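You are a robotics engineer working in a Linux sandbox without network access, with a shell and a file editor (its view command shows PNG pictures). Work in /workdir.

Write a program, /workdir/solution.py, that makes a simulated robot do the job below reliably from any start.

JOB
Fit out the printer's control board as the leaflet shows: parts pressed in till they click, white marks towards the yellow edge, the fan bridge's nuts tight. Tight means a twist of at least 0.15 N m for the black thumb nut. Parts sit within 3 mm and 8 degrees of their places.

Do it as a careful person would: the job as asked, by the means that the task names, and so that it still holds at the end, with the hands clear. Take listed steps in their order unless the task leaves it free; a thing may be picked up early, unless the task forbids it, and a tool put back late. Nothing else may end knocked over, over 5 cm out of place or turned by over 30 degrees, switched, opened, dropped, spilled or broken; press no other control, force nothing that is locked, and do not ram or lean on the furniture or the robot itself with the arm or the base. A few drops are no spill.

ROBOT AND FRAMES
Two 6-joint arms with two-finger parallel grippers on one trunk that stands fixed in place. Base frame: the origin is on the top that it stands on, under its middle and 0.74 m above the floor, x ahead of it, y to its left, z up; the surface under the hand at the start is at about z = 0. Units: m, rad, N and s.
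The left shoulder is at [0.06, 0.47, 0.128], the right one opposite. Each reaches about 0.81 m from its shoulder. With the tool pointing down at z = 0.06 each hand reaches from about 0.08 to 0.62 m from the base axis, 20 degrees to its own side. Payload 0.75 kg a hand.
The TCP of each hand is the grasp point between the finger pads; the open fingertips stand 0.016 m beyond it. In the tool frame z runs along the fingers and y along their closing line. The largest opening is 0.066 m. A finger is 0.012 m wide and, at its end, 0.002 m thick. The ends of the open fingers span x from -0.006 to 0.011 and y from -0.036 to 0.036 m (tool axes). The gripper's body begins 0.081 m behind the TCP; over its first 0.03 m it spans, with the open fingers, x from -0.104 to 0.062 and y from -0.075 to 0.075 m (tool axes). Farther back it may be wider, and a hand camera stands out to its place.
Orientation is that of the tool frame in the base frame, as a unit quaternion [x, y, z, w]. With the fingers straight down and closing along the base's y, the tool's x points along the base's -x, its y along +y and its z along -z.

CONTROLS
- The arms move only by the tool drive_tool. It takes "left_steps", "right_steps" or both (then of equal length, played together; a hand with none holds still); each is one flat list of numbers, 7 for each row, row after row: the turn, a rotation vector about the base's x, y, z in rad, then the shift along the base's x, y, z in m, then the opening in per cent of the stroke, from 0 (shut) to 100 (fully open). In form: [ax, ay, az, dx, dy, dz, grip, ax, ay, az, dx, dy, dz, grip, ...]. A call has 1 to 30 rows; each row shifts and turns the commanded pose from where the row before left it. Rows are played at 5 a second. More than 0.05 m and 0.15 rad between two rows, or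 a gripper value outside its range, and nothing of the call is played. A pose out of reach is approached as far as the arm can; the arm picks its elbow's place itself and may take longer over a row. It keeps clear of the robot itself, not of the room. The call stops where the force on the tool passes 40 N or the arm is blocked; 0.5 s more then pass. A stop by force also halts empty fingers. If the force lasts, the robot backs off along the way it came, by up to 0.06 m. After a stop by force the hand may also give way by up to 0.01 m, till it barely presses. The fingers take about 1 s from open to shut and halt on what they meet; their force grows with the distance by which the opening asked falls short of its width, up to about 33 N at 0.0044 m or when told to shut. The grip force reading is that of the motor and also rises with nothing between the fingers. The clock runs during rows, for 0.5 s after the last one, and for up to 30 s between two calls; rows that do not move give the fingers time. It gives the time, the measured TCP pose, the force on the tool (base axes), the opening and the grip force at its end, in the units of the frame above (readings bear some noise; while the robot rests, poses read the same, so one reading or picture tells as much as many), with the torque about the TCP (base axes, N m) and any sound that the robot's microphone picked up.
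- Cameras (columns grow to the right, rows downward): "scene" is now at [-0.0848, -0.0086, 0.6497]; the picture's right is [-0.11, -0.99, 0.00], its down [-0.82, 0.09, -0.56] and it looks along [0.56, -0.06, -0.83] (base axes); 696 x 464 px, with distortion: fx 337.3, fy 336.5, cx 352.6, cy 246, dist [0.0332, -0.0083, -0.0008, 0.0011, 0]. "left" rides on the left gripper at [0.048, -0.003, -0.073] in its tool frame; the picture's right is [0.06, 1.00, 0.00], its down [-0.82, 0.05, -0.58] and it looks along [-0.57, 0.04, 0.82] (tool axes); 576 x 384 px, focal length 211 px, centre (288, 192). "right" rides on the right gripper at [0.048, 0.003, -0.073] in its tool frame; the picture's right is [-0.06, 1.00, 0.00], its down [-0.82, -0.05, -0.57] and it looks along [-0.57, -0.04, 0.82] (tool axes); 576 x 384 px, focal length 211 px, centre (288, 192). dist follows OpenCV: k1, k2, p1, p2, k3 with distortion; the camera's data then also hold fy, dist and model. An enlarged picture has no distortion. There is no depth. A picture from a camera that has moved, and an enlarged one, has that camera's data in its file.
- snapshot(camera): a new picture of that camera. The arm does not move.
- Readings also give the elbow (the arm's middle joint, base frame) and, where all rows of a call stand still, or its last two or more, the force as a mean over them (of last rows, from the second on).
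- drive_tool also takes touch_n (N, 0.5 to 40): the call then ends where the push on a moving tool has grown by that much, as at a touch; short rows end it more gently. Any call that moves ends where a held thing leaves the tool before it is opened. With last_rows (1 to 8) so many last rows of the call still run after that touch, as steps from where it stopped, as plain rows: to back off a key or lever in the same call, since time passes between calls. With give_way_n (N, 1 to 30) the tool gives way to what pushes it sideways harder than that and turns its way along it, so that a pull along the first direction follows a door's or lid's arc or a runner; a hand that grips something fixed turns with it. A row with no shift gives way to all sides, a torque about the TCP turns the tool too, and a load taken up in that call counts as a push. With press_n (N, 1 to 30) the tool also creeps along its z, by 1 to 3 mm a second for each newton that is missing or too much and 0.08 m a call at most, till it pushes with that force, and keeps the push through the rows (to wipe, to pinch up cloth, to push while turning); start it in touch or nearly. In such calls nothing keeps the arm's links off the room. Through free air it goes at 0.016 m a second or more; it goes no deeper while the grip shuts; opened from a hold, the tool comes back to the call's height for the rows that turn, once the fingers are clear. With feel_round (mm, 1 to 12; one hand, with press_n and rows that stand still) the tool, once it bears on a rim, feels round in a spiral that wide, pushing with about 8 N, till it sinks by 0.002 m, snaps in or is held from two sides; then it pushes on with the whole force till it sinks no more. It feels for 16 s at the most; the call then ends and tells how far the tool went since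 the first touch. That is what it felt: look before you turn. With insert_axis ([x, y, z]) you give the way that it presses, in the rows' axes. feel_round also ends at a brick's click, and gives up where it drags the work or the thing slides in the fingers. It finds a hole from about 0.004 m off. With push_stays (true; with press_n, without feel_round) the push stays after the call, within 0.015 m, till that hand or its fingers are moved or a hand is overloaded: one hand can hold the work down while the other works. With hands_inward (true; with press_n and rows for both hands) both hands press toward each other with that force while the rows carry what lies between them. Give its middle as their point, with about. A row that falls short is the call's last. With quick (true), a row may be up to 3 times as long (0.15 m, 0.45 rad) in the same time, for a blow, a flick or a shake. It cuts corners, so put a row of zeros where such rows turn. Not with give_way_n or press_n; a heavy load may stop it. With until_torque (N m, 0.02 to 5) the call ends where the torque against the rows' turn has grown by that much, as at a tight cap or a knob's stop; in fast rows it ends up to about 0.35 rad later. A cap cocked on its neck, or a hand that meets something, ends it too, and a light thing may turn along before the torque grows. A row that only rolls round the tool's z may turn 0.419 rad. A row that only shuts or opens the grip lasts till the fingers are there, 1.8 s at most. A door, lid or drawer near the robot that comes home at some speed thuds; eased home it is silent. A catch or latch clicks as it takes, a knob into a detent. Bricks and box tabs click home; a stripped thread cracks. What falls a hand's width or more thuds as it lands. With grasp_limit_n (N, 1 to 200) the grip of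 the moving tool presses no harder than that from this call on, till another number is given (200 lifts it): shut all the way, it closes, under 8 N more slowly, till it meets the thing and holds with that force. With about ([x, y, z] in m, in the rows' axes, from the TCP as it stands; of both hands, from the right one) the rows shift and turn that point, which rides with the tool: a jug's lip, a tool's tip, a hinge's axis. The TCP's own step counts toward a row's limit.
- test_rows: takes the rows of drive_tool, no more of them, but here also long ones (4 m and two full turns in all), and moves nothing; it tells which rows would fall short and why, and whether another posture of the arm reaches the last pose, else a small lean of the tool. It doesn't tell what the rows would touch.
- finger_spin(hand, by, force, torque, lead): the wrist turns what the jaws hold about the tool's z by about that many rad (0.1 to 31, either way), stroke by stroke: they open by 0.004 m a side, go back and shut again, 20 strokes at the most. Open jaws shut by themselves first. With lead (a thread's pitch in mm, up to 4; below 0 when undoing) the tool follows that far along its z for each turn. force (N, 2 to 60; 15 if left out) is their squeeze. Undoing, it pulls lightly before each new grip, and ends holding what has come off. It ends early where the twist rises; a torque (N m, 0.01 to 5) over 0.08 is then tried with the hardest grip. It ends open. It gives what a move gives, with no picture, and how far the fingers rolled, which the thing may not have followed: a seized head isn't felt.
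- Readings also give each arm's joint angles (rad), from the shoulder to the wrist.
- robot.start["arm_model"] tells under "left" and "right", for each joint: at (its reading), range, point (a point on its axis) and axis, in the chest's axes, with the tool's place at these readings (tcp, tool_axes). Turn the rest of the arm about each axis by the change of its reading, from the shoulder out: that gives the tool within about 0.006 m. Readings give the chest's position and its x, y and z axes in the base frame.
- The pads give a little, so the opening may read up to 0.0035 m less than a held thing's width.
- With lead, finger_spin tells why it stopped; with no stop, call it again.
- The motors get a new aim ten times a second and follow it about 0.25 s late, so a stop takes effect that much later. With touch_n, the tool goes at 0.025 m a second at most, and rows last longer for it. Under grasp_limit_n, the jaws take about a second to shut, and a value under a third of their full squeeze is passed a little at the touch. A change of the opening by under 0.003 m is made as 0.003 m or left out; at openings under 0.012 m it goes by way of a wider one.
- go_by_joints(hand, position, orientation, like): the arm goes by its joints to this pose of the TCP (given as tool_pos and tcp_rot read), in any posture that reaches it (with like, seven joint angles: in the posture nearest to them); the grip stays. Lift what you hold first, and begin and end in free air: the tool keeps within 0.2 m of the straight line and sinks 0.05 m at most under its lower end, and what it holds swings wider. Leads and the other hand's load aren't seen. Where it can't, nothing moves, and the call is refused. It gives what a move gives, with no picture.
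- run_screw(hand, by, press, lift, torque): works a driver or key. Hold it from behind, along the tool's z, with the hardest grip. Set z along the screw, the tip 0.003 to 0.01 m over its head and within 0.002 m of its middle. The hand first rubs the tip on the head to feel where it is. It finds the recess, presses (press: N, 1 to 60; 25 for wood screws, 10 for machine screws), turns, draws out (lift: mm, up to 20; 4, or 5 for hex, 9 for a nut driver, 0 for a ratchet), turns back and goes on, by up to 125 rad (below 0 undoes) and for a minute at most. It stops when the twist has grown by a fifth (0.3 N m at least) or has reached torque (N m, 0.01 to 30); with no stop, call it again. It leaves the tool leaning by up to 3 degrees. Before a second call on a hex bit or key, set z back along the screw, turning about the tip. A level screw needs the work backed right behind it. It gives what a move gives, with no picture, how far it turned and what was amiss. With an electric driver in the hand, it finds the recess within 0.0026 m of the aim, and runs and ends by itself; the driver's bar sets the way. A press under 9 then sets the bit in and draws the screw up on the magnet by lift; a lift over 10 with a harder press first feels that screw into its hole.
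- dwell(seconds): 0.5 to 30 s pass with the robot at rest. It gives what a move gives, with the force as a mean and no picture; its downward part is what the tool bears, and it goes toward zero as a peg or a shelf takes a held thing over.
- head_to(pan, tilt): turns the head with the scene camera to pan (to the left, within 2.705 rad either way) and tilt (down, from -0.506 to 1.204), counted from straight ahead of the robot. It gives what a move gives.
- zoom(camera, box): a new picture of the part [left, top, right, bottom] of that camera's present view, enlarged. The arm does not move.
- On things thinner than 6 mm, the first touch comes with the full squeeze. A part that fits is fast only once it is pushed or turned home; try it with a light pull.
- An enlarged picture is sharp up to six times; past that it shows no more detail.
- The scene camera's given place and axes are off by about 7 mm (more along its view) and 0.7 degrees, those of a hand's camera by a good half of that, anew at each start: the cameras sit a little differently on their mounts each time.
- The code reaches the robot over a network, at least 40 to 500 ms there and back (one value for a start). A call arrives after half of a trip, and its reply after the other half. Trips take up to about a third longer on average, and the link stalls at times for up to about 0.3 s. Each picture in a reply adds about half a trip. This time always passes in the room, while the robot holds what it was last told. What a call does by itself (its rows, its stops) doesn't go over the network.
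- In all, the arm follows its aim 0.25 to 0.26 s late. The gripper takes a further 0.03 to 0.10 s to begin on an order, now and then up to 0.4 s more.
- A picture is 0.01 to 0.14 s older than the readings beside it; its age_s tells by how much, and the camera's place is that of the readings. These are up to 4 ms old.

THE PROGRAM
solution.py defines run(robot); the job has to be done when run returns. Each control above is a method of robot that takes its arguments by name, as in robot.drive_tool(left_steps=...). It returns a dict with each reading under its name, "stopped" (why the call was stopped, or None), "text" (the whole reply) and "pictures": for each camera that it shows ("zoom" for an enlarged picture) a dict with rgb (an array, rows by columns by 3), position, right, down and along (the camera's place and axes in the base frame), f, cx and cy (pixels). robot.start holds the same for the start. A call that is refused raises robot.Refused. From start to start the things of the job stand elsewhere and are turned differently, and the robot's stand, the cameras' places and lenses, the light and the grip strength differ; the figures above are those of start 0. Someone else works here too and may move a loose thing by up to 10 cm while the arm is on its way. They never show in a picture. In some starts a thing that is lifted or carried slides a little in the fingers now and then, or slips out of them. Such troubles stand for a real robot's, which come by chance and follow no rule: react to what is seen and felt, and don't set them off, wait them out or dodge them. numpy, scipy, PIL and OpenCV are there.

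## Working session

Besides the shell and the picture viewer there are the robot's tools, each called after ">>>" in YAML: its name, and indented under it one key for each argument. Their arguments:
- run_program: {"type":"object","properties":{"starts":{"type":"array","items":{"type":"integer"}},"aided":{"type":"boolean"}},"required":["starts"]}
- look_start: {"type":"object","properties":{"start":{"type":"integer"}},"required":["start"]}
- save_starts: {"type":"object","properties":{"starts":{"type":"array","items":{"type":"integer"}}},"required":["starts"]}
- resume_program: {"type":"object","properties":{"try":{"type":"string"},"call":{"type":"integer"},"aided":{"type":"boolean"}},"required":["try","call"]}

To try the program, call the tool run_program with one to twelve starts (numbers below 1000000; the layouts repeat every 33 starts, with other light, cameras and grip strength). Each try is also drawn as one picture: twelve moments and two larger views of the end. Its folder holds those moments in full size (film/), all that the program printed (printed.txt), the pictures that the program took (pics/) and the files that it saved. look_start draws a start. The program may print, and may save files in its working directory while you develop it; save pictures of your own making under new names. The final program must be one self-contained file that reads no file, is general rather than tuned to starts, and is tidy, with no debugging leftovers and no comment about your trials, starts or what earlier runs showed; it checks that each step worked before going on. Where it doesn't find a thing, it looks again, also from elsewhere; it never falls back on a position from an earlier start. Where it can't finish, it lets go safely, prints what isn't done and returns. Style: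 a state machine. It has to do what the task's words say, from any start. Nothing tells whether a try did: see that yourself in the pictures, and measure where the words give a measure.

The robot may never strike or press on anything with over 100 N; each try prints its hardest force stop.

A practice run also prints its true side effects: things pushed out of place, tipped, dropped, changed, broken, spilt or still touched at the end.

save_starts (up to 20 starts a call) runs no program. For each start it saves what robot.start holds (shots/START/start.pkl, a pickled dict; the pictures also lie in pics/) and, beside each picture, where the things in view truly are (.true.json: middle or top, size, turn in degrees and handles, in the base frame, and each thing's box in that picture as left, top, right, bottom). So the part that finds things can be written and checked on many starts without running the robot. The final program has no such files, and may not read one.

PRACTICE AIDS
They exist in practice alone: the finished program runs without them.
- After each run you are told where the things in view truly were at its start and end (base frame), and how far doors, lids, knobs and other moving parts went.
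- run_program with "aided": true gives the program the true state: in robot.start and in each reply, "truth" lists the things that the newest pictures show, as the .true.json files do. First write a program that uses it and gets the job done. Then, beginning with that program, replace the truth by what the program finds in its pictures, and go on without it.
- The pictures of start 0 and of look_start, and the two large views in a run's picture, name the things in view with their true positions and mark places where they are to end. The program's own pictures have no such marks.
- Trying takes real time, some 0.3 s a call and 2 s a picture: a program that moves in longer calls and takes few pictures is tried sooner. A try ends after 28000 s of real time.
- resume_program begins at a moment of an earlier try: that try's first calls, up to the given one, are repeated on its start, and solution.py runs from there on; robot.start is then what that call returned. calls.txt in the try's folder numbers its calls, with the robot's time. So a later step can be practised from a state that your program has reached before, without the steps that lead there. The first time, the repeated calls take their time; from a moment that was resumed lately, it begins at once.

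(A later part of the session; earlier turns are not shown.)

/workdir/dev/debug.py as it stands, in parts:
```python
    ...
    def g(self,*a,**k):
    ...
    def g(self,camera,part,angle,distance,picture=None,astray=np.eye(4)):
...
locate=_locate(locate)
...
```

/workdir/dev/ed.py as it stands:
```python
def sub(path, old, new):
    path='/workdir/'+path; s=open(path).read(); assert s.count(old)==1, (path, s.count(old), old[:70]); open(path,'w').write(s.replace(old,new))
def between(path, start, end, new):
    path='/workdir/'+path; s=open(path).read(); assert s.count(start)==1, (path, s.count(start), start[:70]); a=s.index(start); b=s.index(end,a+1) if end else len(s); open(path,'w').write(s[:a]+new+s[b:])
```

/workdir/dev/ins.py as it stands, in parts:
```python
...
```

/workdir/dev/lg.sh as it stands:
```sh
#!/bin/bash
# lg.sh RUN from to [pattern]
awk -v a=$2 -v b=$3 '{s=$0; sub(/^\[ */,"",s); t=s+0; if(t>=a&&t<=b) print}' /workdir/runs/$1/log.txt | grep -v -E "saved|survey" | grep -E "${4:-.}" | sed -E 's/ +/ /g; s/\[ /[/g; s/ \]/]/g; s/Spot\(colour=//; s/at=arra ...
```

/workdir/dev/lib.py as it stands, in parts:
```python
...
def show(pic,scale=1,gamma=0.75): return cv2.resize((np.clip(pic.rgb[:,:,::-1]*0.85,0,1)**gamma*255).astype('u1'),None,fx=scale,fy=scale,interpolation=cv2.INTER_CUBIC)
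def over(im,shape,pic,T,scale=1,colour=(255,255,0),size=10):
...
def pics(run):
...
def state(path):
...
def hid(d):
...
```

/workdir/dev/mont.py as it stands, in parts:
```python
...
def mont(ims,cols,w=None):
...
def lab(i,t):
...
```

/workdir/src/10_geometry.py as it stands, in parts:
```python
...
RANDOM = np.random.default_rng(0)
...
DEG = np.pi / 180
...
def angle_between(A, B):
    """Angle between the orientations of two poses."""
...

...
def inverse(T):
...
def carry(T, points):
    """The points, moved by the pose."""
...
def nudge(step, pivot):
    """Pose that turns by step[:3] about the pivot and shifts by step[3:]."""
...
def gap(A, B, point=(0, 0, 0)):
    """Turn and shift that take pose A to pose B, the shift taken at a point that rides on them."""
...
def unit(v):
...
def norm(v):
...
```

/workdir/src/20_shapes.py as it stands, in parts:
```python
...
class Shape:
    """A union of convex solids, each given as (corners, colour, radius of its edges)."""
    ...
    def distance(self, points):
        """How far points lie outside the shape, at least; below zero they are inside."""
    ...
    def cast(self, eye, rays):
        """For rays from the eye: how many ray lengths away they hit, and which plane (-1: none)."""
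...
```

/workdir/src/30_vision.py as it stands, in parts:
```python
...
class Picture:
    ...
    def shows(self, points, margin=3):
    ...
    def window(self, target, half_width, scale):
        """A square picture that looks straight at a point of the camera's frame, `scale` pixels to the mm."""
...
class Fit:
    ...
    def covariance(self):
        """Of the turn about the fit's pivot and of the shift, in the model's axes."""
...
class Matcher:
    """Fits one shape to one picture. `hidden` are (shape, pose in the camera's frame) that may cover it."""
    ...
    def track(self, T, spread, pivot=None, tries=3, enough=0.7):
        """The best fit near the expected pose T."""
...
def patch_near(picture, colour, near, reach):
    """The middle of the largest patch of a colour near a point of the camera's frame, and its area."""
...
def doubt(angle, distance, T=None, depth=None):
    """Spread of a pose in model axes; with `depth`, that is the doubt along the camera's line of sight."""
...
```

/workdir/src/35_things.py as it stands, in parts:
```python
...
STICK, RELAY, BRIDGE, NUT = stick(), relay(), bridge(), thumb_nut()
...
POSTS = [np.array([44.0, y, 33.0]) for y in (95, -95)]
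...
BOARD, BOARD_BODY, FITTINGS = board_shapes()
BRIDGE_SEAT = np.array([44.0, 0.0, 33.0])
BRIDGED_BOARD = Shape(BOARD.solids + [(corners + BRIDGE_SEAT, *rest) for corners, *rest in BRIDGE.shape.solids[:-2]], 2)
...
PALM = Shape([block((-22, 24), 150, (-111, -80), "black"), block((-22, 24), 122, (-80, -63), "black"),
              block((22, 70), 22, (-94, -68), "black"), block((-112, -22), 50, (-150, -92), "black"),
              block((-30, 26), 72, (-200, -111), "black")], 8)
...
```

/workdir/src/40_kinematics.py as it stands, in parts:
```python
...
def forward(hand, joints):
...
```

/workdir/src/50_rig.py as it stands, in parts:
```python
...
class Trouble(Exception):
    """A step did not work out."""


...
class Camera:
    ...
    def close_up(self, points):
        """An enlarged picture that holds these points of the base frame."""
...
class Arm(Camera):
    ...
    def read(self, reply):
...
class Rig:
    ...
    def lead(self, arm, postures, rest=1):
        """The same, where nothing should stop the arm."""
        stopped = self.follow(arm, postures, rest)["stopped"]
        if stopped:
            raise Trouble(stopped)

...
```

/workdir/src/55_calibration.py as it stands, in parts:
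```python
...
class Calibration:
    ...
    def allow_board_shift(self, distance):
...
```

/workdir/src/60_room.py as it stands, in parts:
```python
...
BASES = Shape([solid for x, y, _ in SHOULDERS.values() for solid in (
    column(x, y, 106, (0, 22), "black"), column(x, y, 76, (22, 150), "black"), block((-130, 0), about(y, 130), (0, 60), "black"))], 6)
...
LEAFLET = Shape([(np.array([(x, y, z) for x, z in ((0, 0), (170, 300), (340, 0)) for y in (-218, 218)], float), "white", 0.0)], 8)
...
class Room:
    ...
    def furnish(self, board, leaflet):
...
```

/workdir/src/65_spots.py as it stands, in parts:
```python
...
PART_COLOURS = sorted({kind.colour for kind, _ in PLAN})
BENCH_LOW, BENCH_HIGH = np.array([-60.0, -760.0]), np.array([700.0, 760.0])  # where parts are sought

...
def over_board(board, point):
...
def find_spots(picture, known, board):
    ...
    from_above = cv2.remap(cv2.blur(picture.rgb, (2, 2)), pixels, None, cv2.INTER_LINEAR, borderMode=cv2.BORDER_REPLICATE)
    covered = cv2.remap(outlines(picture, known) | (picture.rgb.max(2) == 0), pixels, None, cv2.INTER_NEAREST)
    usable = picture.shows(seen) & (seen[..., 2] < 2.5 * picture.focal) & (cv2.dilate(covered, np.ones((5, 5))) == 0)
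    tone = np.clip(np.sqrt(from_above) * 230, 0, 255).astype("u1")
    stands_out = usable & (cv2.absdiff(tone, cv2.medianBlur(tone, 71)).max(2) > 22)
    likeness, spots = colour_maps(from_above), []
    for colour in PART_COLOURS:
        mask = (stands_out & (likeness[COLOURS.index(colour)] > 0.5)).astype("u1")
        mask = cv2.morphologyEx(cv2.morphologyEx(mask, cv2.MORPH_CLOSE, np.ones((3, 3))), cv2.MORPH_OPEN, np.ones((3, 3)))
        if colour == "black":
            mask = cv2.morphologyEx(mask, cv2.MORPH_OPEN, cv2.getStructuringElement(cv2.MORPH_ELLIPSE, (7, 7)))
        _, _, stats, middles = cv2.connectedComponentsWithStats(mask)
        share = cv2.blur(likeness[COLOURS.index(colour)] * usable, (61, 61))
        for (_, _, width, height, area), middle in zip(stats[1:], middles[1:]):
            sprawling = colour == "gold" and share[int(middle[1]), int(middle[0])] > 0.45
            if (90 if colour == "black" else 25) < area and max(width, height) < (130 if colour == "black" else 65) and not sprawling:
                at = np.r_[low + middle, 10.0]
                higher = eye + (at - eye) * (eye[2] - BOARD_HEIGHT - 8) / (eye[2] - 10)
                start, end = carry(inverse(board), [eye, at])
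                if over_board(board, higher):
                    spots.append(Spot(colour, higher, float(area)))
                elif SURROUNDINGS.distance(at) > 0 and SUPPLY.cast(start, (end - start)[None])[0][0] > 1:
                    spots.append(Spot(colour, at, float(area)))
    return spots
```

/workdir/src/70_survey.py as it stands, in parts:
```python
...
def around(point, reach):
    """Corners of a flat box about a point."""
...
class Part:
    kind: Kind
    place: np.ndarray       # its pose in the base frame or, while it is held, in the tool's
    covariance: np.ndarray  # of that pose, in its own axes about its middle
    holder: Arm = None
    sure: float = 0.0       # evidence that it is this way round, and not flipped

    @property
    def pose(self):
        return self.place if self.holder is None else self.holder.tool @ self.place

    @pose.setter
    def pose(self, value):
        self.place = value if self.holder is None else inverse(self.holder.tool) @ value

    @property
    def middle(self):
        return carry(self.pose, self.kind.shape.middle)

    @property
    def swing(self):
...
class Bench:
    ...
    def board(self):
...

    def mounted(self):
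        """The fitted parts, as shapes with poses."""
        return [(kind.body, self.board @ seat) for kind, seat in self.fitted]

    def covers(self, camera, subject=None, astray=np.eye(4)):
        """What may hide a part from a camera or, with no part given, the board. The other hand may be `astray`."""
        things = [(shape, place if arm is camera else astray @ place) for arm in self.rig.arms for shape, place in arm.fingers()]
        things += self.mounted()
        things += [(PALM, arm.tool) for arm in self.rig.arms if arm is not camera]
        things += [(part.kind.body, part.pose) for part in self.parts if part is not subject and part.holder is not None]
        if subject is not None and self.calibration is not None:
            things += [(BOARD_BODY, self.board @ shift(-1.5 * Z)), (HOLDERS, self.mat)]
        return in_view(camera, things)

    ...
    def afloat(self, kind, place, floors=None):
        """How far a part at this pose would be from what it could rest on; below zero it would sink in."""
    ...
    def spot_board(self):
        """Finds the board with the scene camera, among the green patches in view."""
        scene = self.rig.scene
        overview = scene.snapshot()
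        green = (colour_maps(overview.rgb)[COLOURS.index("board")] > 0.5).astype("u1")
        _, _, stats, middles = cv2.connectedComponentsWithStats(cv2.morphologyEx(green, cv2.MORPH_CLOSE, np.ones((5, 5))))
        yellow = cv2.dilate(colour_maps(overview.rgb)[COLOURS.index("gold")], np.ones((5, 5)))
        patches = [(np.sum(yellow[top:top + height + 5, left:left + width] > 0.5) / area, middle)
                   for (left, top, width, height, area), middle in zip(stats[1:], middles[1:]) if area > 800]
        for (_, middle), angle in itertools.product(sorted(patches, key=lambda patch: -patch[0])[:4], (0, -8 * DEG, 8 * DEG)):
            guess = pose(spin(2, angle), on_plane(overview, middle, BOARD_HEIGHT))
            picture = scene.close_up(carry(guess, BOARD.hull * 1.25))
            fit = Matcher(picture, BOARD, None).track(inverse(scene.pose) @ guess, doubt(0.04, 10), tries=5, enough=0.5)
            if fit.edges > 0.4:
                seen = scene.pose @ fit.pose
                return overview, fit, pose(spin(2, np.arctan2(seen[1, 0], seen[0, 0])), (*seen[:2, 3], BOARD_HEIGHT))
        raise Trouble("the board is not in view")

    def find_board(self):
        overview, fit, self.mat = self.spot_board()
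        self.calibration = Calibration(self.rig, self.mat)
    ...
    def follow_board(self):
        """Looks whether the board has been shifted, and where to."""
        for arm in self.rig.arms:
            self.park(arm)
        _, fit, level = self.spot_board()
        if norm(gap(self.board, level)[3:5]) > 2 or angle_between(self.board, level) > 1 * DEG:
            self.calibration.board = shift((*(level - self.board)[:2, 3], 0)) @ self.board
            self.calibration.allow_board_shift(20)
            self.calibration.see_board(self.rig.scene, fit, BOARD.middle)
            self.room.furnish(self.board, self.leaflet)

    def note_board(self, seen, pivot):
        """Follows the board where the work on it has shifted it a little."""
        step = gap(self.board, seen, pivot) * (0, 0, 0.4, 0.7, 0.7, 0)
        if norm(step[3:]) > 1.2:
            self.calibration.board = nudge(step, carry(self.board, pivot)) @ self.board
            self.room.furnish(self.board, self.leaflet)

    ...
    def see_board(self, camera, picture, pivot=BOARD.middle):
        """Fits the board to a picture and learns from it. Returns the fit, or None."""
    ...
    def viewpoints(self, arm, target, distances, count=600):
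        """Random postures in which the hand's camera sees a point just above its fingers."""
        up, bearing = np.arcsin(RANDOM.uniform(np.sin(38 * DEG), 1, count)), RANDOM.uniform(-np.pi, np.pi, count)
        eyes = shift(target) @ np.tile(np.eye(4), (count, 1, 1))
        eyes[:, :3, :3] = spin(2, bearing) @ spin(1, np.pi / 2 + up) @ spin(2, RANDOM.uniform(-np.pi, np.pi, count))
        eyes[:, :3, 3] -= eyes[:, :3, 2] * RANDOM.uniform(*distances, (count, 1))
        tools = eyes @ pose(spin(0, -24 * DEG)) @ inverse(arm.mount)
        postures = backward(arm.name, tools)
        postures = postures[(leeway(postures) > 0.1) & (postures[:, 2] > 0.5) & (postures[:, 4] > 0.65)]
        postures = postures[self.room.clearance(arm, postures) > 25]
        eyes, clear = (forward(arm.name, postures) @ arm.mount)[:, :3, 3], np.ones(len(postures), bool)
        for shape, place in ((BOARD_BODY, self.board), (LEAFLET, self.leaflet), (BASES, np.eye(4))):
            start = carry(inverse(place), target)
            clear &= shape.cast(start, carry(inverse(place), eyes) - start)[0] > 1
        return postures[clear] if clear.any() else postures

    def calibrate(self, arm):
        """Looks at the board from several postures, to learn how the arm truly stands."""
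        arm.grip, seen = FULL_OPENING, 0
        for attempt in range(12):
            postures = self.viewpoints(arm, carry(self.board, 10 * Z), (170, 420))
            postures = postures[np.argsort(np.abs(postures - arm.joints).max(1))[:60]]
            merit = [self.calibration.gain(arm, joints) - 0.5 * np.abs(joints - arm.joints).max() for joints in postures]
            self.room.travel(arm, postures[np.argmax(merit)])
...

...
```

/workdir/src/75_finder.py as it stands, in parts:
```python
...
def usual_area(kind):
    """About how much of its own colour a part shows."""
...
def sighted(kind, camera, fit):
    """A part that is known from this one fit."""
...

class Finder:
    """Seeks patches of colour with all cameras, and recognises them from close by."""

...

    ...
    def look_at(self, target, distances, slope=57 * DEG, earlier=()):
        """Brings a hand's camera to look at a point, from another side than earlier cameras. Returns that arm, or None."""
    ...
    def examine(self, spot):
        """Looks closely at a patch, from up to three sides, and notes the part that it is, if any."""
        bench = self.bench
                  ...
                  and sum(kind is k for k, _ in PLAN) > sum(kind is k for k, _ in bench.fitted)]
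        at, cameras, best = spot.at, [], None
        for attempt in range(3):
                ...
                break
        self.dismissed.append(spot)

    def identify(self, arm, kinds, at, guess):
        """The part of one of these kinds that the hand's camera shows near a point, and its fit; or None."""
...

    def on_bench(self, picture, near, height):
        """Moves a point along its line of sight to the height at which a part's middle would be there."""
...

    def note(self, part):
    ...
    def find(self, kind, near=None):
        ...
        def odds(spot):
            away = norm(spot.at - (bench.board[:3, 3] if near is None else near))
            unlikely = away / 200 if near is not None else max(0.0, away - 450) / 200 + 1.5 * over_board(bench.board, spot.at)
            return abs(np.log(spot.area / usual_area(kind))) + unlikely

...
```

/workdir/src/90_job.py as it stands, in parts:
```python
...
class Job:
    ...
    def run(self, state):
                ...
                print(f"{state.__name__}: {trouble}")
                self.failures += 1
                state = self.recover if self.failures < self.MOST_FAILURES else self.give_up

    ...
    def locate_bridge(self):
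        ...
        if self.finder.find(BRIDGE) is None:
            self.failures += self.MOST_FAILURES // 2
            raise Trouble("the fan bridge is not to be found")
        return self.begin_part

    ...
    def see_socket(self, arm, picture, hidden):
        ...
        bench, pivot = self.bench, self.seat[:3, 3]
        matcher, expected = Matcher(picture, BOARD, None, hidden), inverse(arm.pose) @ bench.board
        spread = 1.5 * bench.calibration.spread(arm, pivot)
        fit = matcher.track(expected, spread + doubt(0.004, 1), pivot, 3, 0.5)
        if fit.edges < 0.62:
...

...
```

View /workdir/v/a.png

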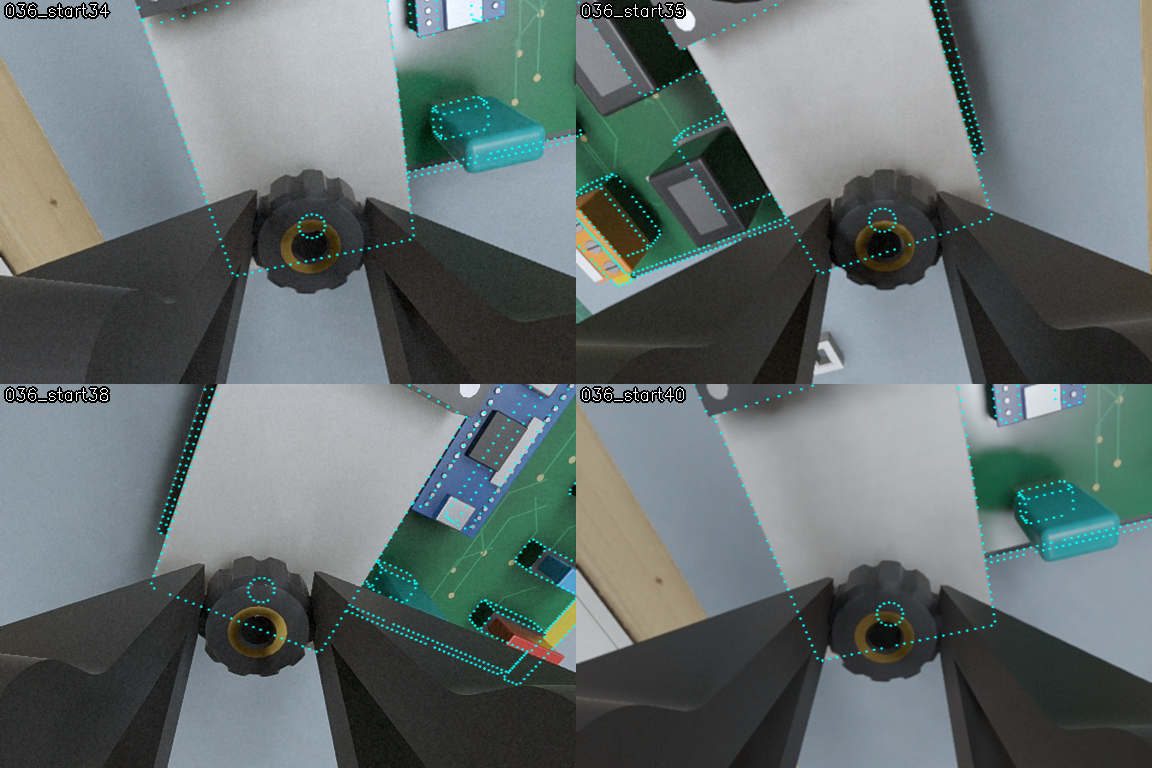

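```bash
cd /workdir; cat > /tmp/t.py <<'E'
exec(open('/workdir/dev/lib.py').read())
ONLY=Shape([(c+BRIDGE_SEAT,*r) for c,*r in BRIDGE.shape.solids[:-2]],1.5)
ims=[]
for run in ('036_start34','036_start35','036_start38','036_start40'):
    L=pics(run); nut=[d['n'] for d in L if d.get('kind')=='fan bridge' and d['tag']=='watch'][-1:]
    for d in [d for d in L if d['tag']=='board' and d['n']>nut[0]][:5]:
        H=hid(d); H2=[(s,p) for s,p in H if not (len(s.solids)==3 and s.radius>100)]
        pv=min(POSTS,key=lambda p:norm(carry(d['T'],p)))+4*Z; out=[]; ray=unit(carry(d['T'],pv))
        for S,h in ((BRIDGED_BOARD,H2),(ONLY,H2)):
            F=[Matcher(d['P'],S,None,h).track(d['T']@nudge(RANDOM.normal(size=6)*[.003,.003,.003,1,1,1],pv),doubt(0.01,2),pv,3,0.5) for _ in range(4)]
            p=np.array([carry(f.pose,pv) for f in F])-carry(d['T'],pv); dep=p@ray; side=p-np.outer(dep,ray)
            out.append('e %s depth %s side %.1f'%(np.array([f.edges for f in F]),dep.round(1),np.ptp(side,axis=0).max()))
        print(run[-2:],d['n'],' | '.join(out))
        if d['n'] in (1427,1180): ims.append(lab(over(show(d['P'],2),ONLY,d['P'],F[0].pose,2),run))
cv2.imwrite('/workdir/v/a.png',mont(ims[:4],2,800))
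E
python3 /tmp/t.py 2>&1 | cut -c1-190
```

```text
34 1180 e [0.6  0.67 0.67 0.6 ] depth [ 0.2 -2.  -1.9  1.6] side 0.7 | e [0.76 0.54 0.48 0.53] depth [-1.2  1.3 -0.3  2.1] side 1.7
34 1188 e [0.59 0.59 0.66 0.61] depth [-1.6 -1.6 -2.2 -1.7] side 0.5 | e [0.53 0.54 0.71 0.52] depth [ 1.5  0.9 -2.1  1.3] side 0.7
34 1190 e [0.49 0.51 0.52 0.5 ] depth [-2.   0.5  0.  -1.9] side 0.8 | e [0.76 0.74 0.67 0.76] depth [-2.  -2.1 -1.4 -2. ] side 1.2
34 1330 e [0.74 0.79 0.66 0.7 ] depth [-1.1 -1.2 -0.5 -0.9] side 2.1 | e [0.76 0.82 0.83 0.81] depth [-0.1 -0.8 -0.9 -0.7] side 1.2
34 1338 e [0.65 0.55 0.64 0.67] depth [-1.5  1.3 -1.5 -1.2] side 1.2 | e [0.79 0.8  0.79 0.79] depth [-1.9 -1.7 -1.8 -1.2] side 1.2
35 1054 e [0.57 0.52 0.63 0.53] depth [ 1.5 -1.5 -0.2 -0.4] side 3.0 | e [0.56 0.78 0.79 0.8 ] depth [1.3 0.6 1.  1.1] side 2.1
35 1060 e [0.51 0.5  0.55 0.46] depth [ 0.4  0.4 -2.3  5.6] side 2.8 | e [0.6  0.8  0.79 0.8 ] depth [ 2.5 -0.3 -0.4 -0.3] side 0.6
35 1062 e [0.59 0.54 0.59 0.54] depth [-0.8 -1.2 -0.8 -1.1] side 0.4 | e [0.64 0.65 0.69 0.69] depth [-1.  -1.3 -1.6 -1.7] side 1.3
38 1427 e [0.57 0.64 0.63 0.63] depth [ 1.6 -0.9 -0.9 -0.8] side 0.4 | e [0.78 0.78 0.77 0.58] depth [-0.3 -0.2 -0.2  2.2] side 0.4
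38 1435 e [0.52 0.58 0.52 0.52] depth [-0.6 -2.8  1.4  1.6] side 1.0 | e [0.47 0.74 0.75 0.76] depth [-1.5 -2.1 -1.7 -1.9] side 2.1
38 1437 e [0.64 0.51 0.62 0.54] depth [-1.3 -1.  -0.8  1.7] side 1.4 | e [0.63 0.64 0.66 0.67] depth [-0.9 -1.2 -1.3 -1.6] side 1.2
38 1573 e [0.44 0.51 0.5  0.49] depth [0.3 1.5 1.8 1.7] side 1.0 | e [0.9  0.9  0.9  0.82] depth [2.6 3.  2.5 3.2] side 1.1
38 1577 e [0.51 0.51 0.41 0.51] depth [-0.4 -0.4  2.1 -0.3] side 1.1 | e [0.8  0.81 0.81 0.81] depth [-2.2 -2.5 -2.4 -2.5] side 0.8
40 1106 e [0.6  0.64 0.52 0.64] depth [ 1.  -1.5  2.9 -1.5] side 1.2 | e [0.78 0.77 0.5  0.78] depth [-0.4 -0.5 -0.8 -0.3] side 2.4
40 1111 e [0.65 0.51 0.65 0.64] depth [-1.3  1.6 -1.3 -1.3] side 0.6 | e [0.51 0.58 0.57 0.8 ] depth [-0.6  1.4  1.5  0.1] side 2.5
40 1113 e [0.67 0.61 0.56 0.62] depth [-1.6 -1.  -0.5 -1.7] side 0.7 | e [0.63 0.73 0.65 0.61] depth [-1.  -1.6 -1.1 -0.5] side 1.6
40 1243 e [0.66 0.65 0.67 0.67] depth [-0.6 -0.4 -0.6  0. ] side 0.4 | e [0.71 0.78 0.78 0.74] depth [-0.6 -0.3 -0.3 -1.1] side 1.4
40 1248 e [0.59 0.58 0.6  0.65] depth [ 0.4  0.6 -1.   0.1] side 0.4 | e [0.69 0.63 0.54 0.65] depth [-0.4 -1.   0.2 -1.3] side 2.8
```

View /workdir/v/a.png

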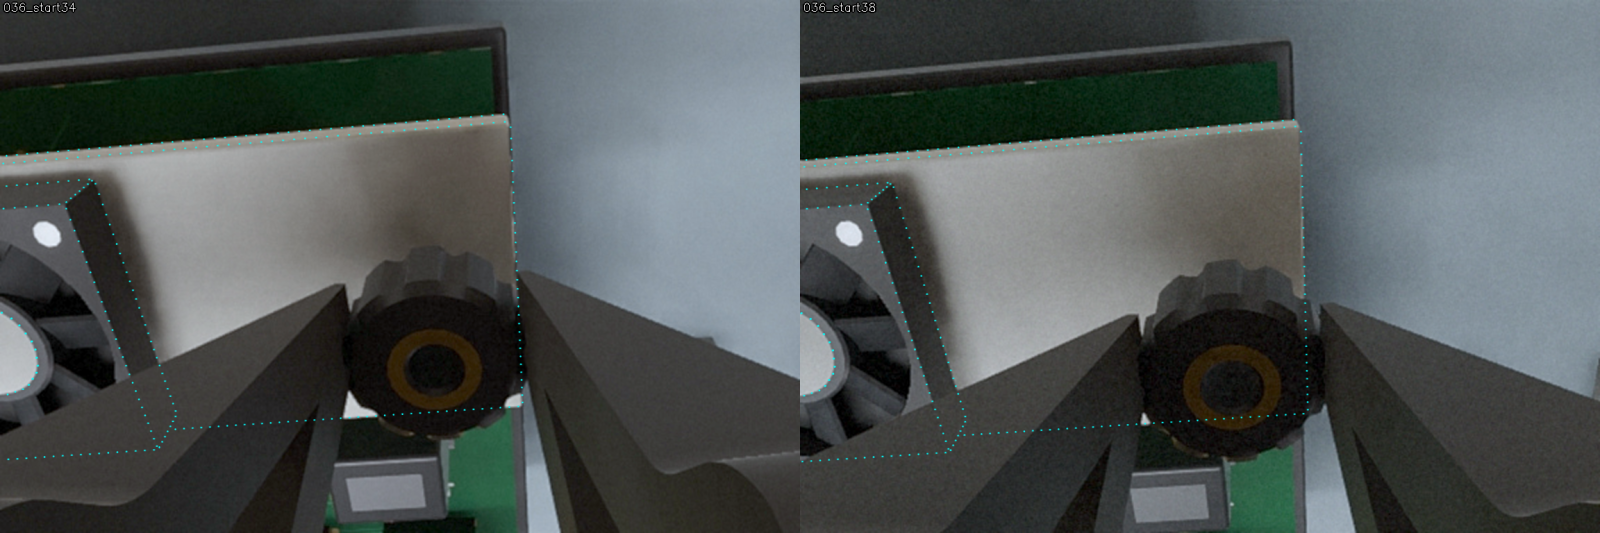

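```bash
cd /workdir; python3 - <<'E'
exec(open('dev/ed.py').read())
S='src/70_survey.py'; J='src/90_job.py'
sub(S,'''    def mounted(self):''','''    @property
    def looks(self):
        """The board's model; the bridge counts as a part of it once it is fitted."""
        return BRIDGED_BOARD if any(kind is BRIDGE for kind, _ in self.fitted) else BOARD

    def mounted(self):''')
sub(S,'''        things += self.mounted()
        things += [(PALM''','''        things += [(shape, place) for shape, place in self.mounted() if subject is not None or shape is not BRIDGE.body]
        things += [(PALM''')
between(S,'''        _, fit, level = self.spot_board()
        if norm(gap''','''    def note_board''','''        scene = self.rig.scene
        picture, expected = scene.close_up(carry(self.board, BOARD.hull * 1.5)), inverse(scene.pose) @ self.board

        def fit_near(T, reach):
            hidden = [(kind.body, T @ seat) for kind, seat in self.fitted if kind is not BRIDGE]
            return Matcher(picture, self.looks, None, hidden).track(T, np.diag([0.004, 0.004, reach / 150, reach, reach, 2]), tries=4, enough=0.5)

        fit = max((fit_near(fit_near(expected, reach).pose, 1.5) for reach in (3, 8, 14, 20)), key=lambda fit: fit.score)
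        if fit.edges < 0.35:
            raise Trouble("the board is not in view")
        step = gap(self.board, scene.pose @ fit.pose) * (0, 0, 1, 1, 1, 0)
        if norm(step[3:]) > 2 or abs(step[2]) > 1 * DEG:
            self.calibration.board = nudge(step, self.board[:3, 3]) @ self.board
            self.calibration.allow_board_shift(20)
            self.calibration.see_board(scene, fit, BOARD.middle)
            self.room.furnish(self.board, self.leaflet)

''')
sub(J,'Matcher(picture, BOARD, None, hidden), inverse(arm.pose) @ bench.board','Matcher(picture, bench.looks, None, hidden), inverse(arm.pose) @ bench.board')
sub(J,'spread + doubt(0.004, 1), pivot, 3, 0.5)','spread + doubt(0.004, 1), pivot, 4, 0.66)')
E
cat > /tmp/t.py <<'E'
exec(open('/workdir/dev/lib.py').read())
import copy
for run in ('036_start34','036_start38','036_start40'):
    d=[d for d in pics(run) if d['tag']=='end'][0]; job=state(run+'/state_20.pkl'); b=job.bench; B0=b.board.copy(); C0=b.calibration.covariance.copy(); M=b.rig.scene.mount.copy()
    b.park=lambda a:None; b.rig.scene.close_up=lambda p:d['P']; out=[]
    for s in (0,3,8,15,25,35):
        b.calibration.board=B0@nudge(np.r_[0,0,RANDOM.normal()*s/200,unit(RANDOM.normal(size=2))*s,0],np.zeros(3)); b.calibration.covariance=C0.copy(); t=time.time()
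        try: b.follow_board(); g=gap(B0,b.board); out.append('%d: %.1fmm %.1fdeg'%(s,norm(g[3:]),norm(g[:3])/DEG))
        except Trouble as e: out.append('%d: FAIL'%s)
    print(run,out,'%.1fs'%(time.time()-t))
E
python3 /tmp/t.py
```

```text
036_start34 ['0: 1.3mm 1.3deg', '3: 1.3mm 1.3deg', '8: 1.4mm 1.2deg', '15: 1.4mm 1.3deg', '25: 1.5mm 1.3deg', '35: 1.4mm 1.2deg'] 0.8s
036_start38 ['0: 0.0mm 0.0deg', '3: 1.5mm 0.9deg', '8: 1.4mm 0.9deg', '15: 1.3mm 0.9deg', '25: 1.3mm 0.9deg', '35: 1.2mm 0.9deg'] 0.9s
036_start40 ['0: 0.0mm 0.0deg', '3: 0.8mm 0.5deg', '8: 0.8mm 0.5deg', '15: 0.7mm 0.5deg', '25: 0.8mm 0.5deg', '35: 0.7mm 0.5deg'] 1.0s
```

```bash
cd /workdir; for r in 34 38; do grep "sight e" runs/036_start$r/log.txt | awk 'NR%8==0' | sed -E 's/ +/ /g; s/=>.*//' | cut -c1-110; echo; done; python3 dev/ins.py 036_start34 036_start35 036_start38 036_start40; W=150 dev/lg.sh 036_start33 0 9999 | tail -42
```

```text
[ 410 #202] sight e 0.56 seen 705 board off [-0.12 -0.99 -0.13] [-0.49 -0.11 -0.41] 
[ 681 #340] sight e 0.79 seen 395 board off [ 0.19 -0.02 0.05] [-0.31 -0.46 -0.23] 
[ 835 #434] sight e 0.82 seen 563 board off [ 0.1 -0.27 -0.17] [ 0.02 0.24 -0.96] 
[ 901 #484] sight e 0.79 seen 524 board off [ 0.07 -0.17 -0.16] [ 0.16 2.31 -0.56] 
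[ 981 #539] sight e 0.79 seen 507 board off [-0.04 -0.3 0.05] [-0.09 0.13 -0.43] 
[1045 #587] sight e 0.69 seen 562 board off [-0.19 -0.06 -0.05] [-0.21 -2.18 -0.71] 
[1349 #739] sight e 0.62 seen 710 board off [ 0.14 -0.22 -0.3 ] [-0.44 -0.48 0.11] 
[1700 #910] sight e 0.82 seen 331 board off [ 0.14 0.08 -0.01] [-0.58 -0.35 -0.58] 
[2080 #1096] sight e 0.68 seen 312 board off [-0.16 -0.09 -0.41] [ 0.23 -0.07 -0.05] 
[2249 #1190] sight e 0.55 seen 222 board off [ 0.09 -0.16 0.06] [0.76 0.36 0.3 ] 

[ 425 #253] sight e 0.76 seen 498 board off [0.1 0.25 0.02] [-0.43 0.51 -0.26] 
[ 472 #298] sight e 0.61 seen 456 board off [ 0.44 -0.03 0.11] [-0.61 -1.35 -0.26] 
[ 520 #342] sight e 0.71 seen 416 board off [ 0.11 0.13 -0.09] [-0.44 -0.19 -0.49] 
[ 562 #383] sight e 0.69 seen 447 board off [ 0.22 0.08 -0.16] [-0.96 1.8 -0.54] 
[ 618 #434] sight e 0.72 seen 419 board off [ 0.14 0.11 -0.2 ] [-0.23 -1.49 -0.64] 
[ 779 #538] sight e 0.69 seen 480 board off [-0.1 0.2 -0.42] [-0.46 -1.36 -0.23] 
[ 825 #581] sight e 0.61 seen 491 board off [ 1.07 -0.66 0.1 ] [-0.23 -3.01 1.76] 
[1059 #735] sight e 0.63 seen 420 board off [ 0.03 0.23 -0.08] [-0.85 -0.81 -1.09] 
[1234 #852] sight e 0.72 seen 413 board off [ 0.06 0.05 -0.33] [-0.51 -0.63 -0.33] 
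[1531 #1030] sight e 0.84 seen 465 board off [ 0.02 0.27 -0.25] [-0.98 -0.17 -0.6 ] 
[1861 #1220] sight e 0.85 seen 670 board off [ 0.15 0.07 -0.44] [-0.19 -0.36 -0.34] 
[2140 #1389] sight e 0.73 seen 478 board off [-0.06 -0.1 -0.2 ] [-0.55 -0.37 -0.94] 
[2434 #1584] sight e 0.73 seen 226 board off [-0.05 -0.06 -0.82] [ 0.38 -0.2 0.08] 

036_start34 blueD@176 r2!; blueD@284 r1!; goldD@383 r2; wireless@718 l2!; stick@805 r7!!!!; stick@956 r7!!; greenB@1682 l2!!; orangeB@2064 r2!  [23]
036_start35 blueD@291 r4!; goldD@455 l5!!!; goldD@563 r2; fan bridge@1565 l4!  [20]
036_start38 goldD@394 r7!!; goldD@491 r7; goldD@569 r6!!; goldD@755 r7!; goldD@925 l2; processor@1177 l2; stick@1347 l2; relay@1514 r1!; thumb nut@2417 l2  [24]
036_start40 goldD@403 r2; stick@674 r5; orangeB@1654 l1!; thumb nut@1965 l2  [20]
[964 #505] look around [170. 330. 10.]
[968 #507] look around [400. 330. 10.]
[971 #509] look around [560. 330. 10.]
[975 #511] look around [400. 570. 10.]
[978 #513] look around [170. 620. 10.]
[990 #524] look around [418.55 89.72 7.61]
[999 #527] look around [417.25 -90.27 7.42]
[1007 #530] look around [294.13 170.62 8.17]
[1015 #533] look around [291.68 -169.37 7.8]
[1025 #536] look around [293.14 0.56 70.99]
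[1035 #539] look around [130. -120. 10.]
[1039 #541] look around [170. -330. 10.]
[1042 #543] look around [400. -330. 10.]
[1045 #545] look around [560. -330. 10.]
[1048 #547] look around [400. -570. 10.]
[1052 #549] look around [170. -620. 10.]
[1060 #552] look around [130. 120. 10.]
[1064 #554] look around [170. 330. 10.]
[1067 #556] look around [400. 330. 10.]
[1070 #558] look around [560. 330. 10.]
[1073 #560] look around [400. 570. 10.]
[1076 #562] look around [170. 620. 10.]
[1076 #562] TROUBLE no wireless module is to be found
[1076 #562] STATE give_up wireless module cpu 62
[1076 #562] STATE finish wireless module cpu 62
[1081 #564] TRUE fan bridge [44. 0. 0.] yaw -90 tilt 0
[1081 #564] TRUE blue driver module [-9. -182. 60.] yaw -89 tilt 3
[1081 #564] TRUE blue driver module [-9. -213. 60.] yaw -90 tilt 1
[1081 #564] TRUE gold driver module [-9. -245. 60.] yaw -90 tilt 1
[1081 #564] TRUE gold driver module [-9. -277. 60.] yaw -90 tilt 1
[1081 #564] TRUE red driver module [-9. -309. 60.] yaw -90 tilt 1
[1081 #564] TRUE processor module [-53. -197. 55.] yaw -90 tilt 1
[1081 #564] TRUE wireless module [105. 44. -7.] yaw 135 tilt 74
[1081 #564] TRUE plug-in relay [-259. 45. -8.] yaw -135 tilt 90
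[1081 #564] TRUE plug-in relay [-259. -115. -8.] yaw 13 tilt 90
[1081 #564] TRUE red fuse [-190. -463. -5.] yaw 135 tilt 90
[1081 #564] TRUE blue fuse [-109. -436. -5.] yaw -176 tilt 90
[1081 #564] TRUE yellow fuse [-56. -490. -5.] yaw -3 tilt 90
[1081 #564] TRUE green terminal block [-26. -612. -1.] yaw -116 tilt 90
[1081 #564] TRUE green terminal block [-186. -559. -1.] yaw -96 tilt 90
[1081 #564] TRUE orange terminal block [-250. -377. -9.] yaw 165 tilt 90
[1081 #564] END clicks 6 todo 14 cpu 62 mem 311
```

```bash
cd /workdir; python3 - <<'E'
exec(open('/workdir/dev/lib.py').read())
J='src/90_job.py'; exec(open('dev/ed.py').read())
sub('src/70_survey.py','abs(step[2]) > 1 * DEG:','abs(step[2]) > 2 * DEG:')
sub('src/70_survey.py','if norm(step[3:]) > 1.2:','if norm(step[3:]) > 1.2 or abs(step[2]) > 0.25 * DEG:')
ims=[]
for d in pics('036_start33'):
    if d['tag']=='around':
        P=d['P']; p=carry(inverse(P.camera),np.array([446,281,10.]))
        if P.shows(p,20) and norm(p)<420:
            w,_=P.window(p,45,4); ims.append(lab(show(w),'#%d %.0f'%(d['n'],norm(p))))
print(len(ims)); cv2.imwrite('v/a.png',mont(ims[:8],4,300))
E
grep survey runs/036_start33/log.txt | head -1 | cut -c1-1200; grep -E "examine|locate" runs/036_start33/log.txt | tail -12 | cut -c1-150
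```

```text
13
[  94 #49]  survey gold(203,-584):48 green(255,-97):642 orange(236,-561):79 green(159,-314):368 orange(97,-214):537 orange(94,-128):230 red(151,-216):271 teal(207,-310):416 black(232,84):620 orange(262,145):40 black(330,258):98 black(86,296):552 blue(239,-193):199 gold(278,-606):111 gold(292,-546):66 orange(297,-546):29 black(378,-303):483 black(407,-207):437 gold(284,-244):281 green(319,-369):368 green(323,-63):27 green(309,51):177 black(384,213):847 black(412,200):133 black(415,231):119 black(407,291):263 blue(260,201):379 blue(274,278):668 gold(273,137):196 green(331,-31):45 green(331,0):48 green(330,32):54 green(330,64):54 green(241,101):243 green(272,103):51 green(324,102):39 orange(618,472):211 black(385,268):582 black(382,295):124 blue(270,393):202 gold(446,281):61 gold(342,379):451 orange(338,265):98 orange(337,368):61 red(346,262):364 teal(512,688):83 teal(499,717):41
[ 514 #282]  examine Spot(colour='red', at=array([346.09, 261.71,  10.  ]), area=364.0)
[ 524 #286]   locate red driver e 0.70 c 0.91 seen 456 score 859 [339.52 262.39  14.02] tilt 96
[ 524 #286]   locate red fuse e 0.40 c 1.00 seen 81 score 162 [340.7  266.01  26.7 ] tilt 79
[ 530 #289]   locate red driver e 0.62 c 0.88 seen 374 score 575 [339.29 262.64  14.42] tilt 99
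[ 530 #289]   locate red fuse e 0.49 c 0.97 seen 100 score 232 [347.35 272.92  37.27] tilt 105
[ 604 #329]  examine Spot(colour='blue', at=array([273.51, 278.19,  10.  ]), area=668.0)
[ 614 #333]   locate processor e 0.43 c 0.42 seen 126 score -24 [269.37 276.25  24.27] tilt 99
[ 614 #333]   locate blue fuse e 0.42 c 0.62 seen 111 score 17 [270.83 274.88  23.63] tilt 93
[ 618 #336]   locate processor e 0.55 c 0.93 seen 396 score 793 [271.07 275.09  12.57] tilt 4
[ 618 #336]   locate blue fuse e 0.44 c 0.75 seen 85 score 51 [282.88 274.73  20.1 ] tilt 127
[ 624 #339]   locate processor e 0.63 c 0.95 seen 254 score 779 [270.8  273.59  15.19] tilt 0
[ 624 #339]   locate blue fuse e 0.41 c 0.87 seen 96 score 141 [263.92 253.47  30.46] tilt 92
```

View /workdir/v/a.png

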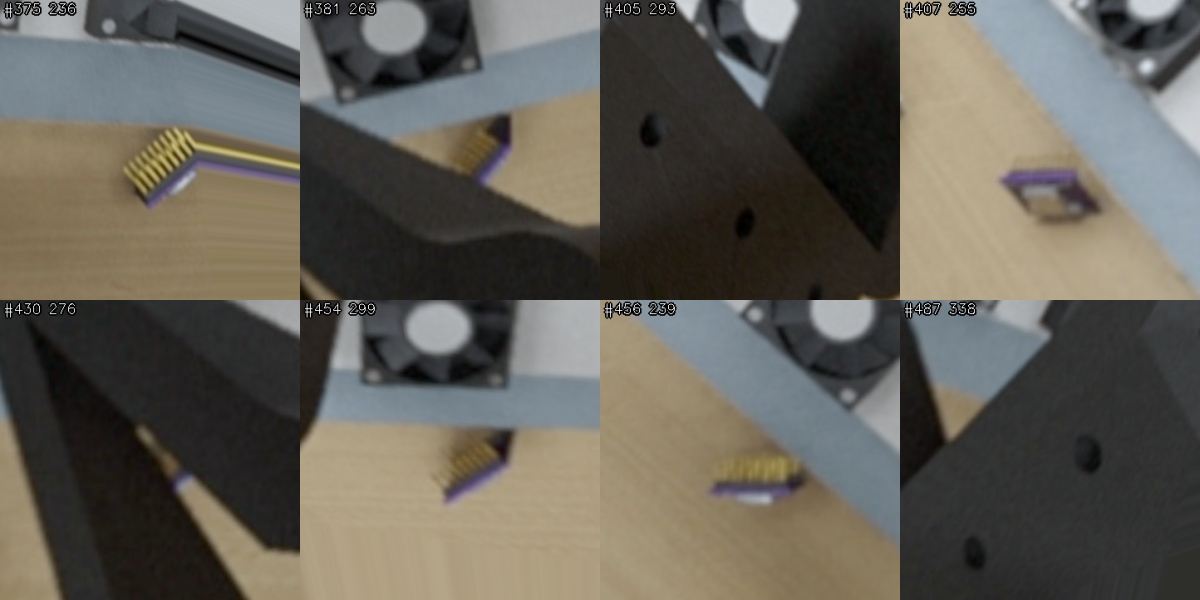

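```bash
cd /workdir; python3 - <<'E'
exec(open('dev/ed.py').read())
P='src/65_spots.py'; F='src/75_finder.py'; S='src/70_survey.py'; J='src/90_job.py'; R='src/50_rig.py'
between(P,'''        mask = cv2.morphologyEx(cv2.morphologyEx(mask''','''        _, _, stats, middles''','''        thinnest, smallest, longest = PATCH_SIZES.get(colour, (2, 15, 65))
        mask = cv2.morphologyEx(mask, cv2.MORPH_CLOSE, np.ones((3, 3)))
        mask = cv2.morphologyEx(mask, cv2.MORPH_OPEN, cv2.getStructuringElement(cv2.MORPH_ELLIPSE * (thinnest > 3), (thinnest,) * 2))
''')
sub(P,'''cv2.getStructuringElement(cv2.MORPH_ELLIPSE * (thinnest > 3), (thinnest,) * 2))''','''np.ones((thinnest, thinnest)))''')
sub(P,'''            if (90 if colour == "black" else 25) < area and max(width, height) < (130 if colour == "black" else 65) and not sprawling:''','''            if area > smallest and max(width, height) < longest and not sprawling:''')
sub(P,'''BENCH_LOW, BENCH_HIGH =''','''# Least width, least area and greatest length of a patch, for the colours that the bench itself has.
PATCH_SIZES = {"black": (6, 90, 130), "gold": (3, 25, 65), "orange": (3, 25, 65), "green": (3, 25, 65)}
BENCH_LOW, BENCH_HIGH =''')
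between(F,'''        at, cameras, best = spot.at, [], None''','''        self.dismissed.append(spot)

    def identify''','''        at, cameras, guesses = spot.at, [], []
        for attempt in range(5):
            arm = self.look_at(at, (125, 220), earlier=cameras)
            if arm is None:
                break
            cameras.append(arm.pose)
            part, fit = self.identify(arm, wanted, at, guesses[-2:])
            if part is not None:
                if any(agree(part, guess) for guess in guesses) or fit.edges > 0.7 and fit.colour > 0.6:
                    return self.note(part)
                guesses, at = guesses + [part], np.r_[part.middle[:2], at[2]]
            elif attempt >= 2 * len(guesses) + (spot.area > 100 or spot.colour not in PATCH_SIZES):
                break
''')
sub(F,'from up to three sides','from several sides')
sub(F,'''class Finder:''','''def agree(a, b):
    """Whether two sightings are of one part, lying the same way."""
    turns = [S @ F for S in a.kind.symmetry for F in (np.eye(4), a.kind.flip) if F is not None]
    return a.kind is b.kind and norm(a.middle - b.middle) < 5 and min(angle_between(a.pose @ T, b.pose) for T in turns) < 10 * DEG


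class Finder:''')
between(F,'''    def identify(self''','''    def on_bench''','''    def identify(self, arm, kinds, at, guesses):
        """The part of one of these kinds that the hand's camera shows near a point, if any, and its fit."""
        bench, size = self.bench, max(kind.shape.radius for kind in kinds)
        picture = arm.close_up(around(at, size + 18))
        near, area = patch_near(picture, kinds[0].colour, carry(inverse(arm.pose), at), size + 18)
        if area < 10:
            return None, None
        near = self.on_bench(picture, near, at[2])
        picture = arm.close_up(around(carry(arm.pose, near), size + 2))
        hidden = bench.covers(arm, kinds)
        fits = [(kind, locate(picture, kind, near, hidden)) for kind in kinds]
        fits += [(guess.kind, Matcher(picture, guess.kind.shape, near, hidden).track(inverse(arm.pose) @ guess.pose, doubt(0.08, 3)))
                 for guess in guesses]
        for kind, fit in sorted(fits, key=lambda pair: -pair[1].score):
            middle = carry(arm.pose @ fit.pose, kind.shape.middle)
            if (fit.good and fit.score > 60 and fit.seen > 2.5 * kind.shape.radius and -12 < bench.afloat(kind, arm.pose @ fit.pose) < 8
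                    and all(shape.distance(carry(inverse(place), middle)) > 1 for shape, place in bench.mounted())):
                return sighted(kind, arm, fit), fit
        return None, None

''')
sub(F,'''            unlikely = away / 200 if near is not None else max(0.0, away - 450) / 200 + 1.5 * over_board(bench.board, spot.at)
            return abs(np.log(spot.area / usual_area(kind))) + unlikely''','''            clutter = over_board(bench.board, spot.at) and (near is None or kind.colour in ("green", "black"))
            return abs(np.log(spot.area / usual_area(kind))) + max(0.0, away - 450 * (near is None)) / 200 + 1.5 * clutter''')
between(S,'''        eyes, clear = (forward''','''    def calibrate''','''        eyes, blocked = (forward(arm.name, postures) @ arm.mount)[:, :3, 3], np.zeros(len(postures))
        for shape, place in ((BOARD_BODY, self.board), (LEAFLET, self.leaflet), (BASES, np.eye(4))):
            for start in carry(inverse(place), around(target, np.array([10, 10, 0]))[::2]):
                if shape.distance(start) > 0:
                    blocked += shape.cast(start, carry(inverse(place), eyes) - start)[0] < 1
        return postures[blocked <= blocked.min(initial=np.inf)]

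''')
sub(R,'''    """A step did not work out."""
''','''    """A step did not work out. The graver the trouble, the more failures it counts for."""
    weight = 1


class Bump(Trouble):
    """An arm has run into something."""
    weight = 3


class Missing(Trouble):
    """A long search has found nothing."""
    weight = 7
''')
sub(R,'''            raise Trouble(stopped)''','''            raise (Trouble if "left the tool" in stopped else Bump)(stopped)''')
sub(J,'''                self.failures += 1
                state''','''                self.failures += trouble.weight
                self.board_in_doubt |= isinstance(trouble, Bump)
                state''')
sub(J,'''            self.failures += self.MOST_FAILURES // 2
            raise Trouble("the fan''','''            raise Missing("the fan''')
sub(J,'''            self.failures += self.MOST_FAILURES // 2
            raise Trouble(f"no {''','''            raise Missing(f"no {''')
E
grep -n "was missed\|blocked" runs/036_start*/log.txt | cut -c1-170; W=190 dev/lg.sh 036_start39 0 9999 | grep -B12 -m1 "was missed"
```

```text
runs/036_start36/log.txt:703:[1335 #782] TROUBLE the blue fuse was missed
runs/036_start36/log.txt:717:[1360 #801] TROUBLE the blue fuse was missed
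runs/036_start36/log.txt:1248:[2348 #1379]    reply drive_tool stopped in row 6 (left hand): the arm was blocked (hand on something outside); the commanded pose is now th
runs/036_start36/log.txt:1249:[2348 #1379] TROUBLE stopped in row 6 (left hand): the arm was blocked (hand on something outside); the commanded pose is now the measured o
runs/036_start37/log.txt:559:[1005 #645] TROUBLE the yellow fuse was missed
runs/036_start37/log.txt:899:[1781 #1111]    reply drive_tool stopped in row 5 (right hand): the arm was blocked; the commanded pose is now the measured one stops so far:
runs/036_start37/log.txt:900:[1781 #1111] TROUBLE stopped in row 5 (right hand): the arm was blocked; the commanded pose is now the measured one
runs/036_start37/log.txt:1100:[2173 #1330]    reply drive_tool stopped in row 4 (right hand): the arm was blocked (hand on something outside); the commanded pose is now t
runs/036_start37/log.txt:1101:[2173 #1330] TROUBLE stopped in row 4 (right hand): the arm was blocked (hand on something outside); the commanded pose is now the measured 
runs/036_start39/log.txt:122:[ 300 #184]    reply drive_tool stopped in row 1 (right hand): the arm was blocked; the commanded pose is now the measured one stops so far: 
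runs/036_start39/log.txt:123:[ 300 #184] TROUBLE stopped in row 1 (right hand): the arm was blocked; the commanded pose is now the measured one
runs/036_start39/log.txt:1159:[1259 #834] TROUBLE the red fuse was missed
[1252 #827] reply drive_tool None stops so far: 1
[1252 #827] settled True [-0.17 -0.12 0.19 -0.57 0.67 0.14]
[1253 #828] reply drive_tool None right hand out of reach, approached as far as the arm can: row 3 (row 3: the arm would meet the robot's body; short by 0.005 m and 0.0 rad) | stops so far: 
[1254 #829] reply drive_tool None right hand out of reach, approached as far as the arm can: row 1 (row 1: the arm would meet the robot's body; short by 0.005 m and 0.0 rad) | stops so far: 
[1254 #830] reply drive_tool None right hand out of reach, approached as far as the arm can: row 1 (row 1: the arm would meet the robot's body; short by 0.005 m and 0.0 rad) | stops so far: 
[1255 #831] reply drive_tool None right hand out of reach, approached as far as the arm can: row 1 (row 1: the arm would meet the robot's body; short by 0.005 m and 0.0 rad) | stops so far: 
[1255 #831] settled False [0.08 -0.01 0.03 -0.46 -1.09 -4.89]
[1256 #832] reply drive_tool None stops so far: 1
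[1256 #832] grip right 0.0 -> 0.0
[1258 #833] reply drive_tool None stops so far: 1
[1258 #833] grip right 30.5 -> 30.1
[1259 #834] reply drive_tool None stops so far: 1
[1259 #834] TROUBLE the red fuse was missed
```

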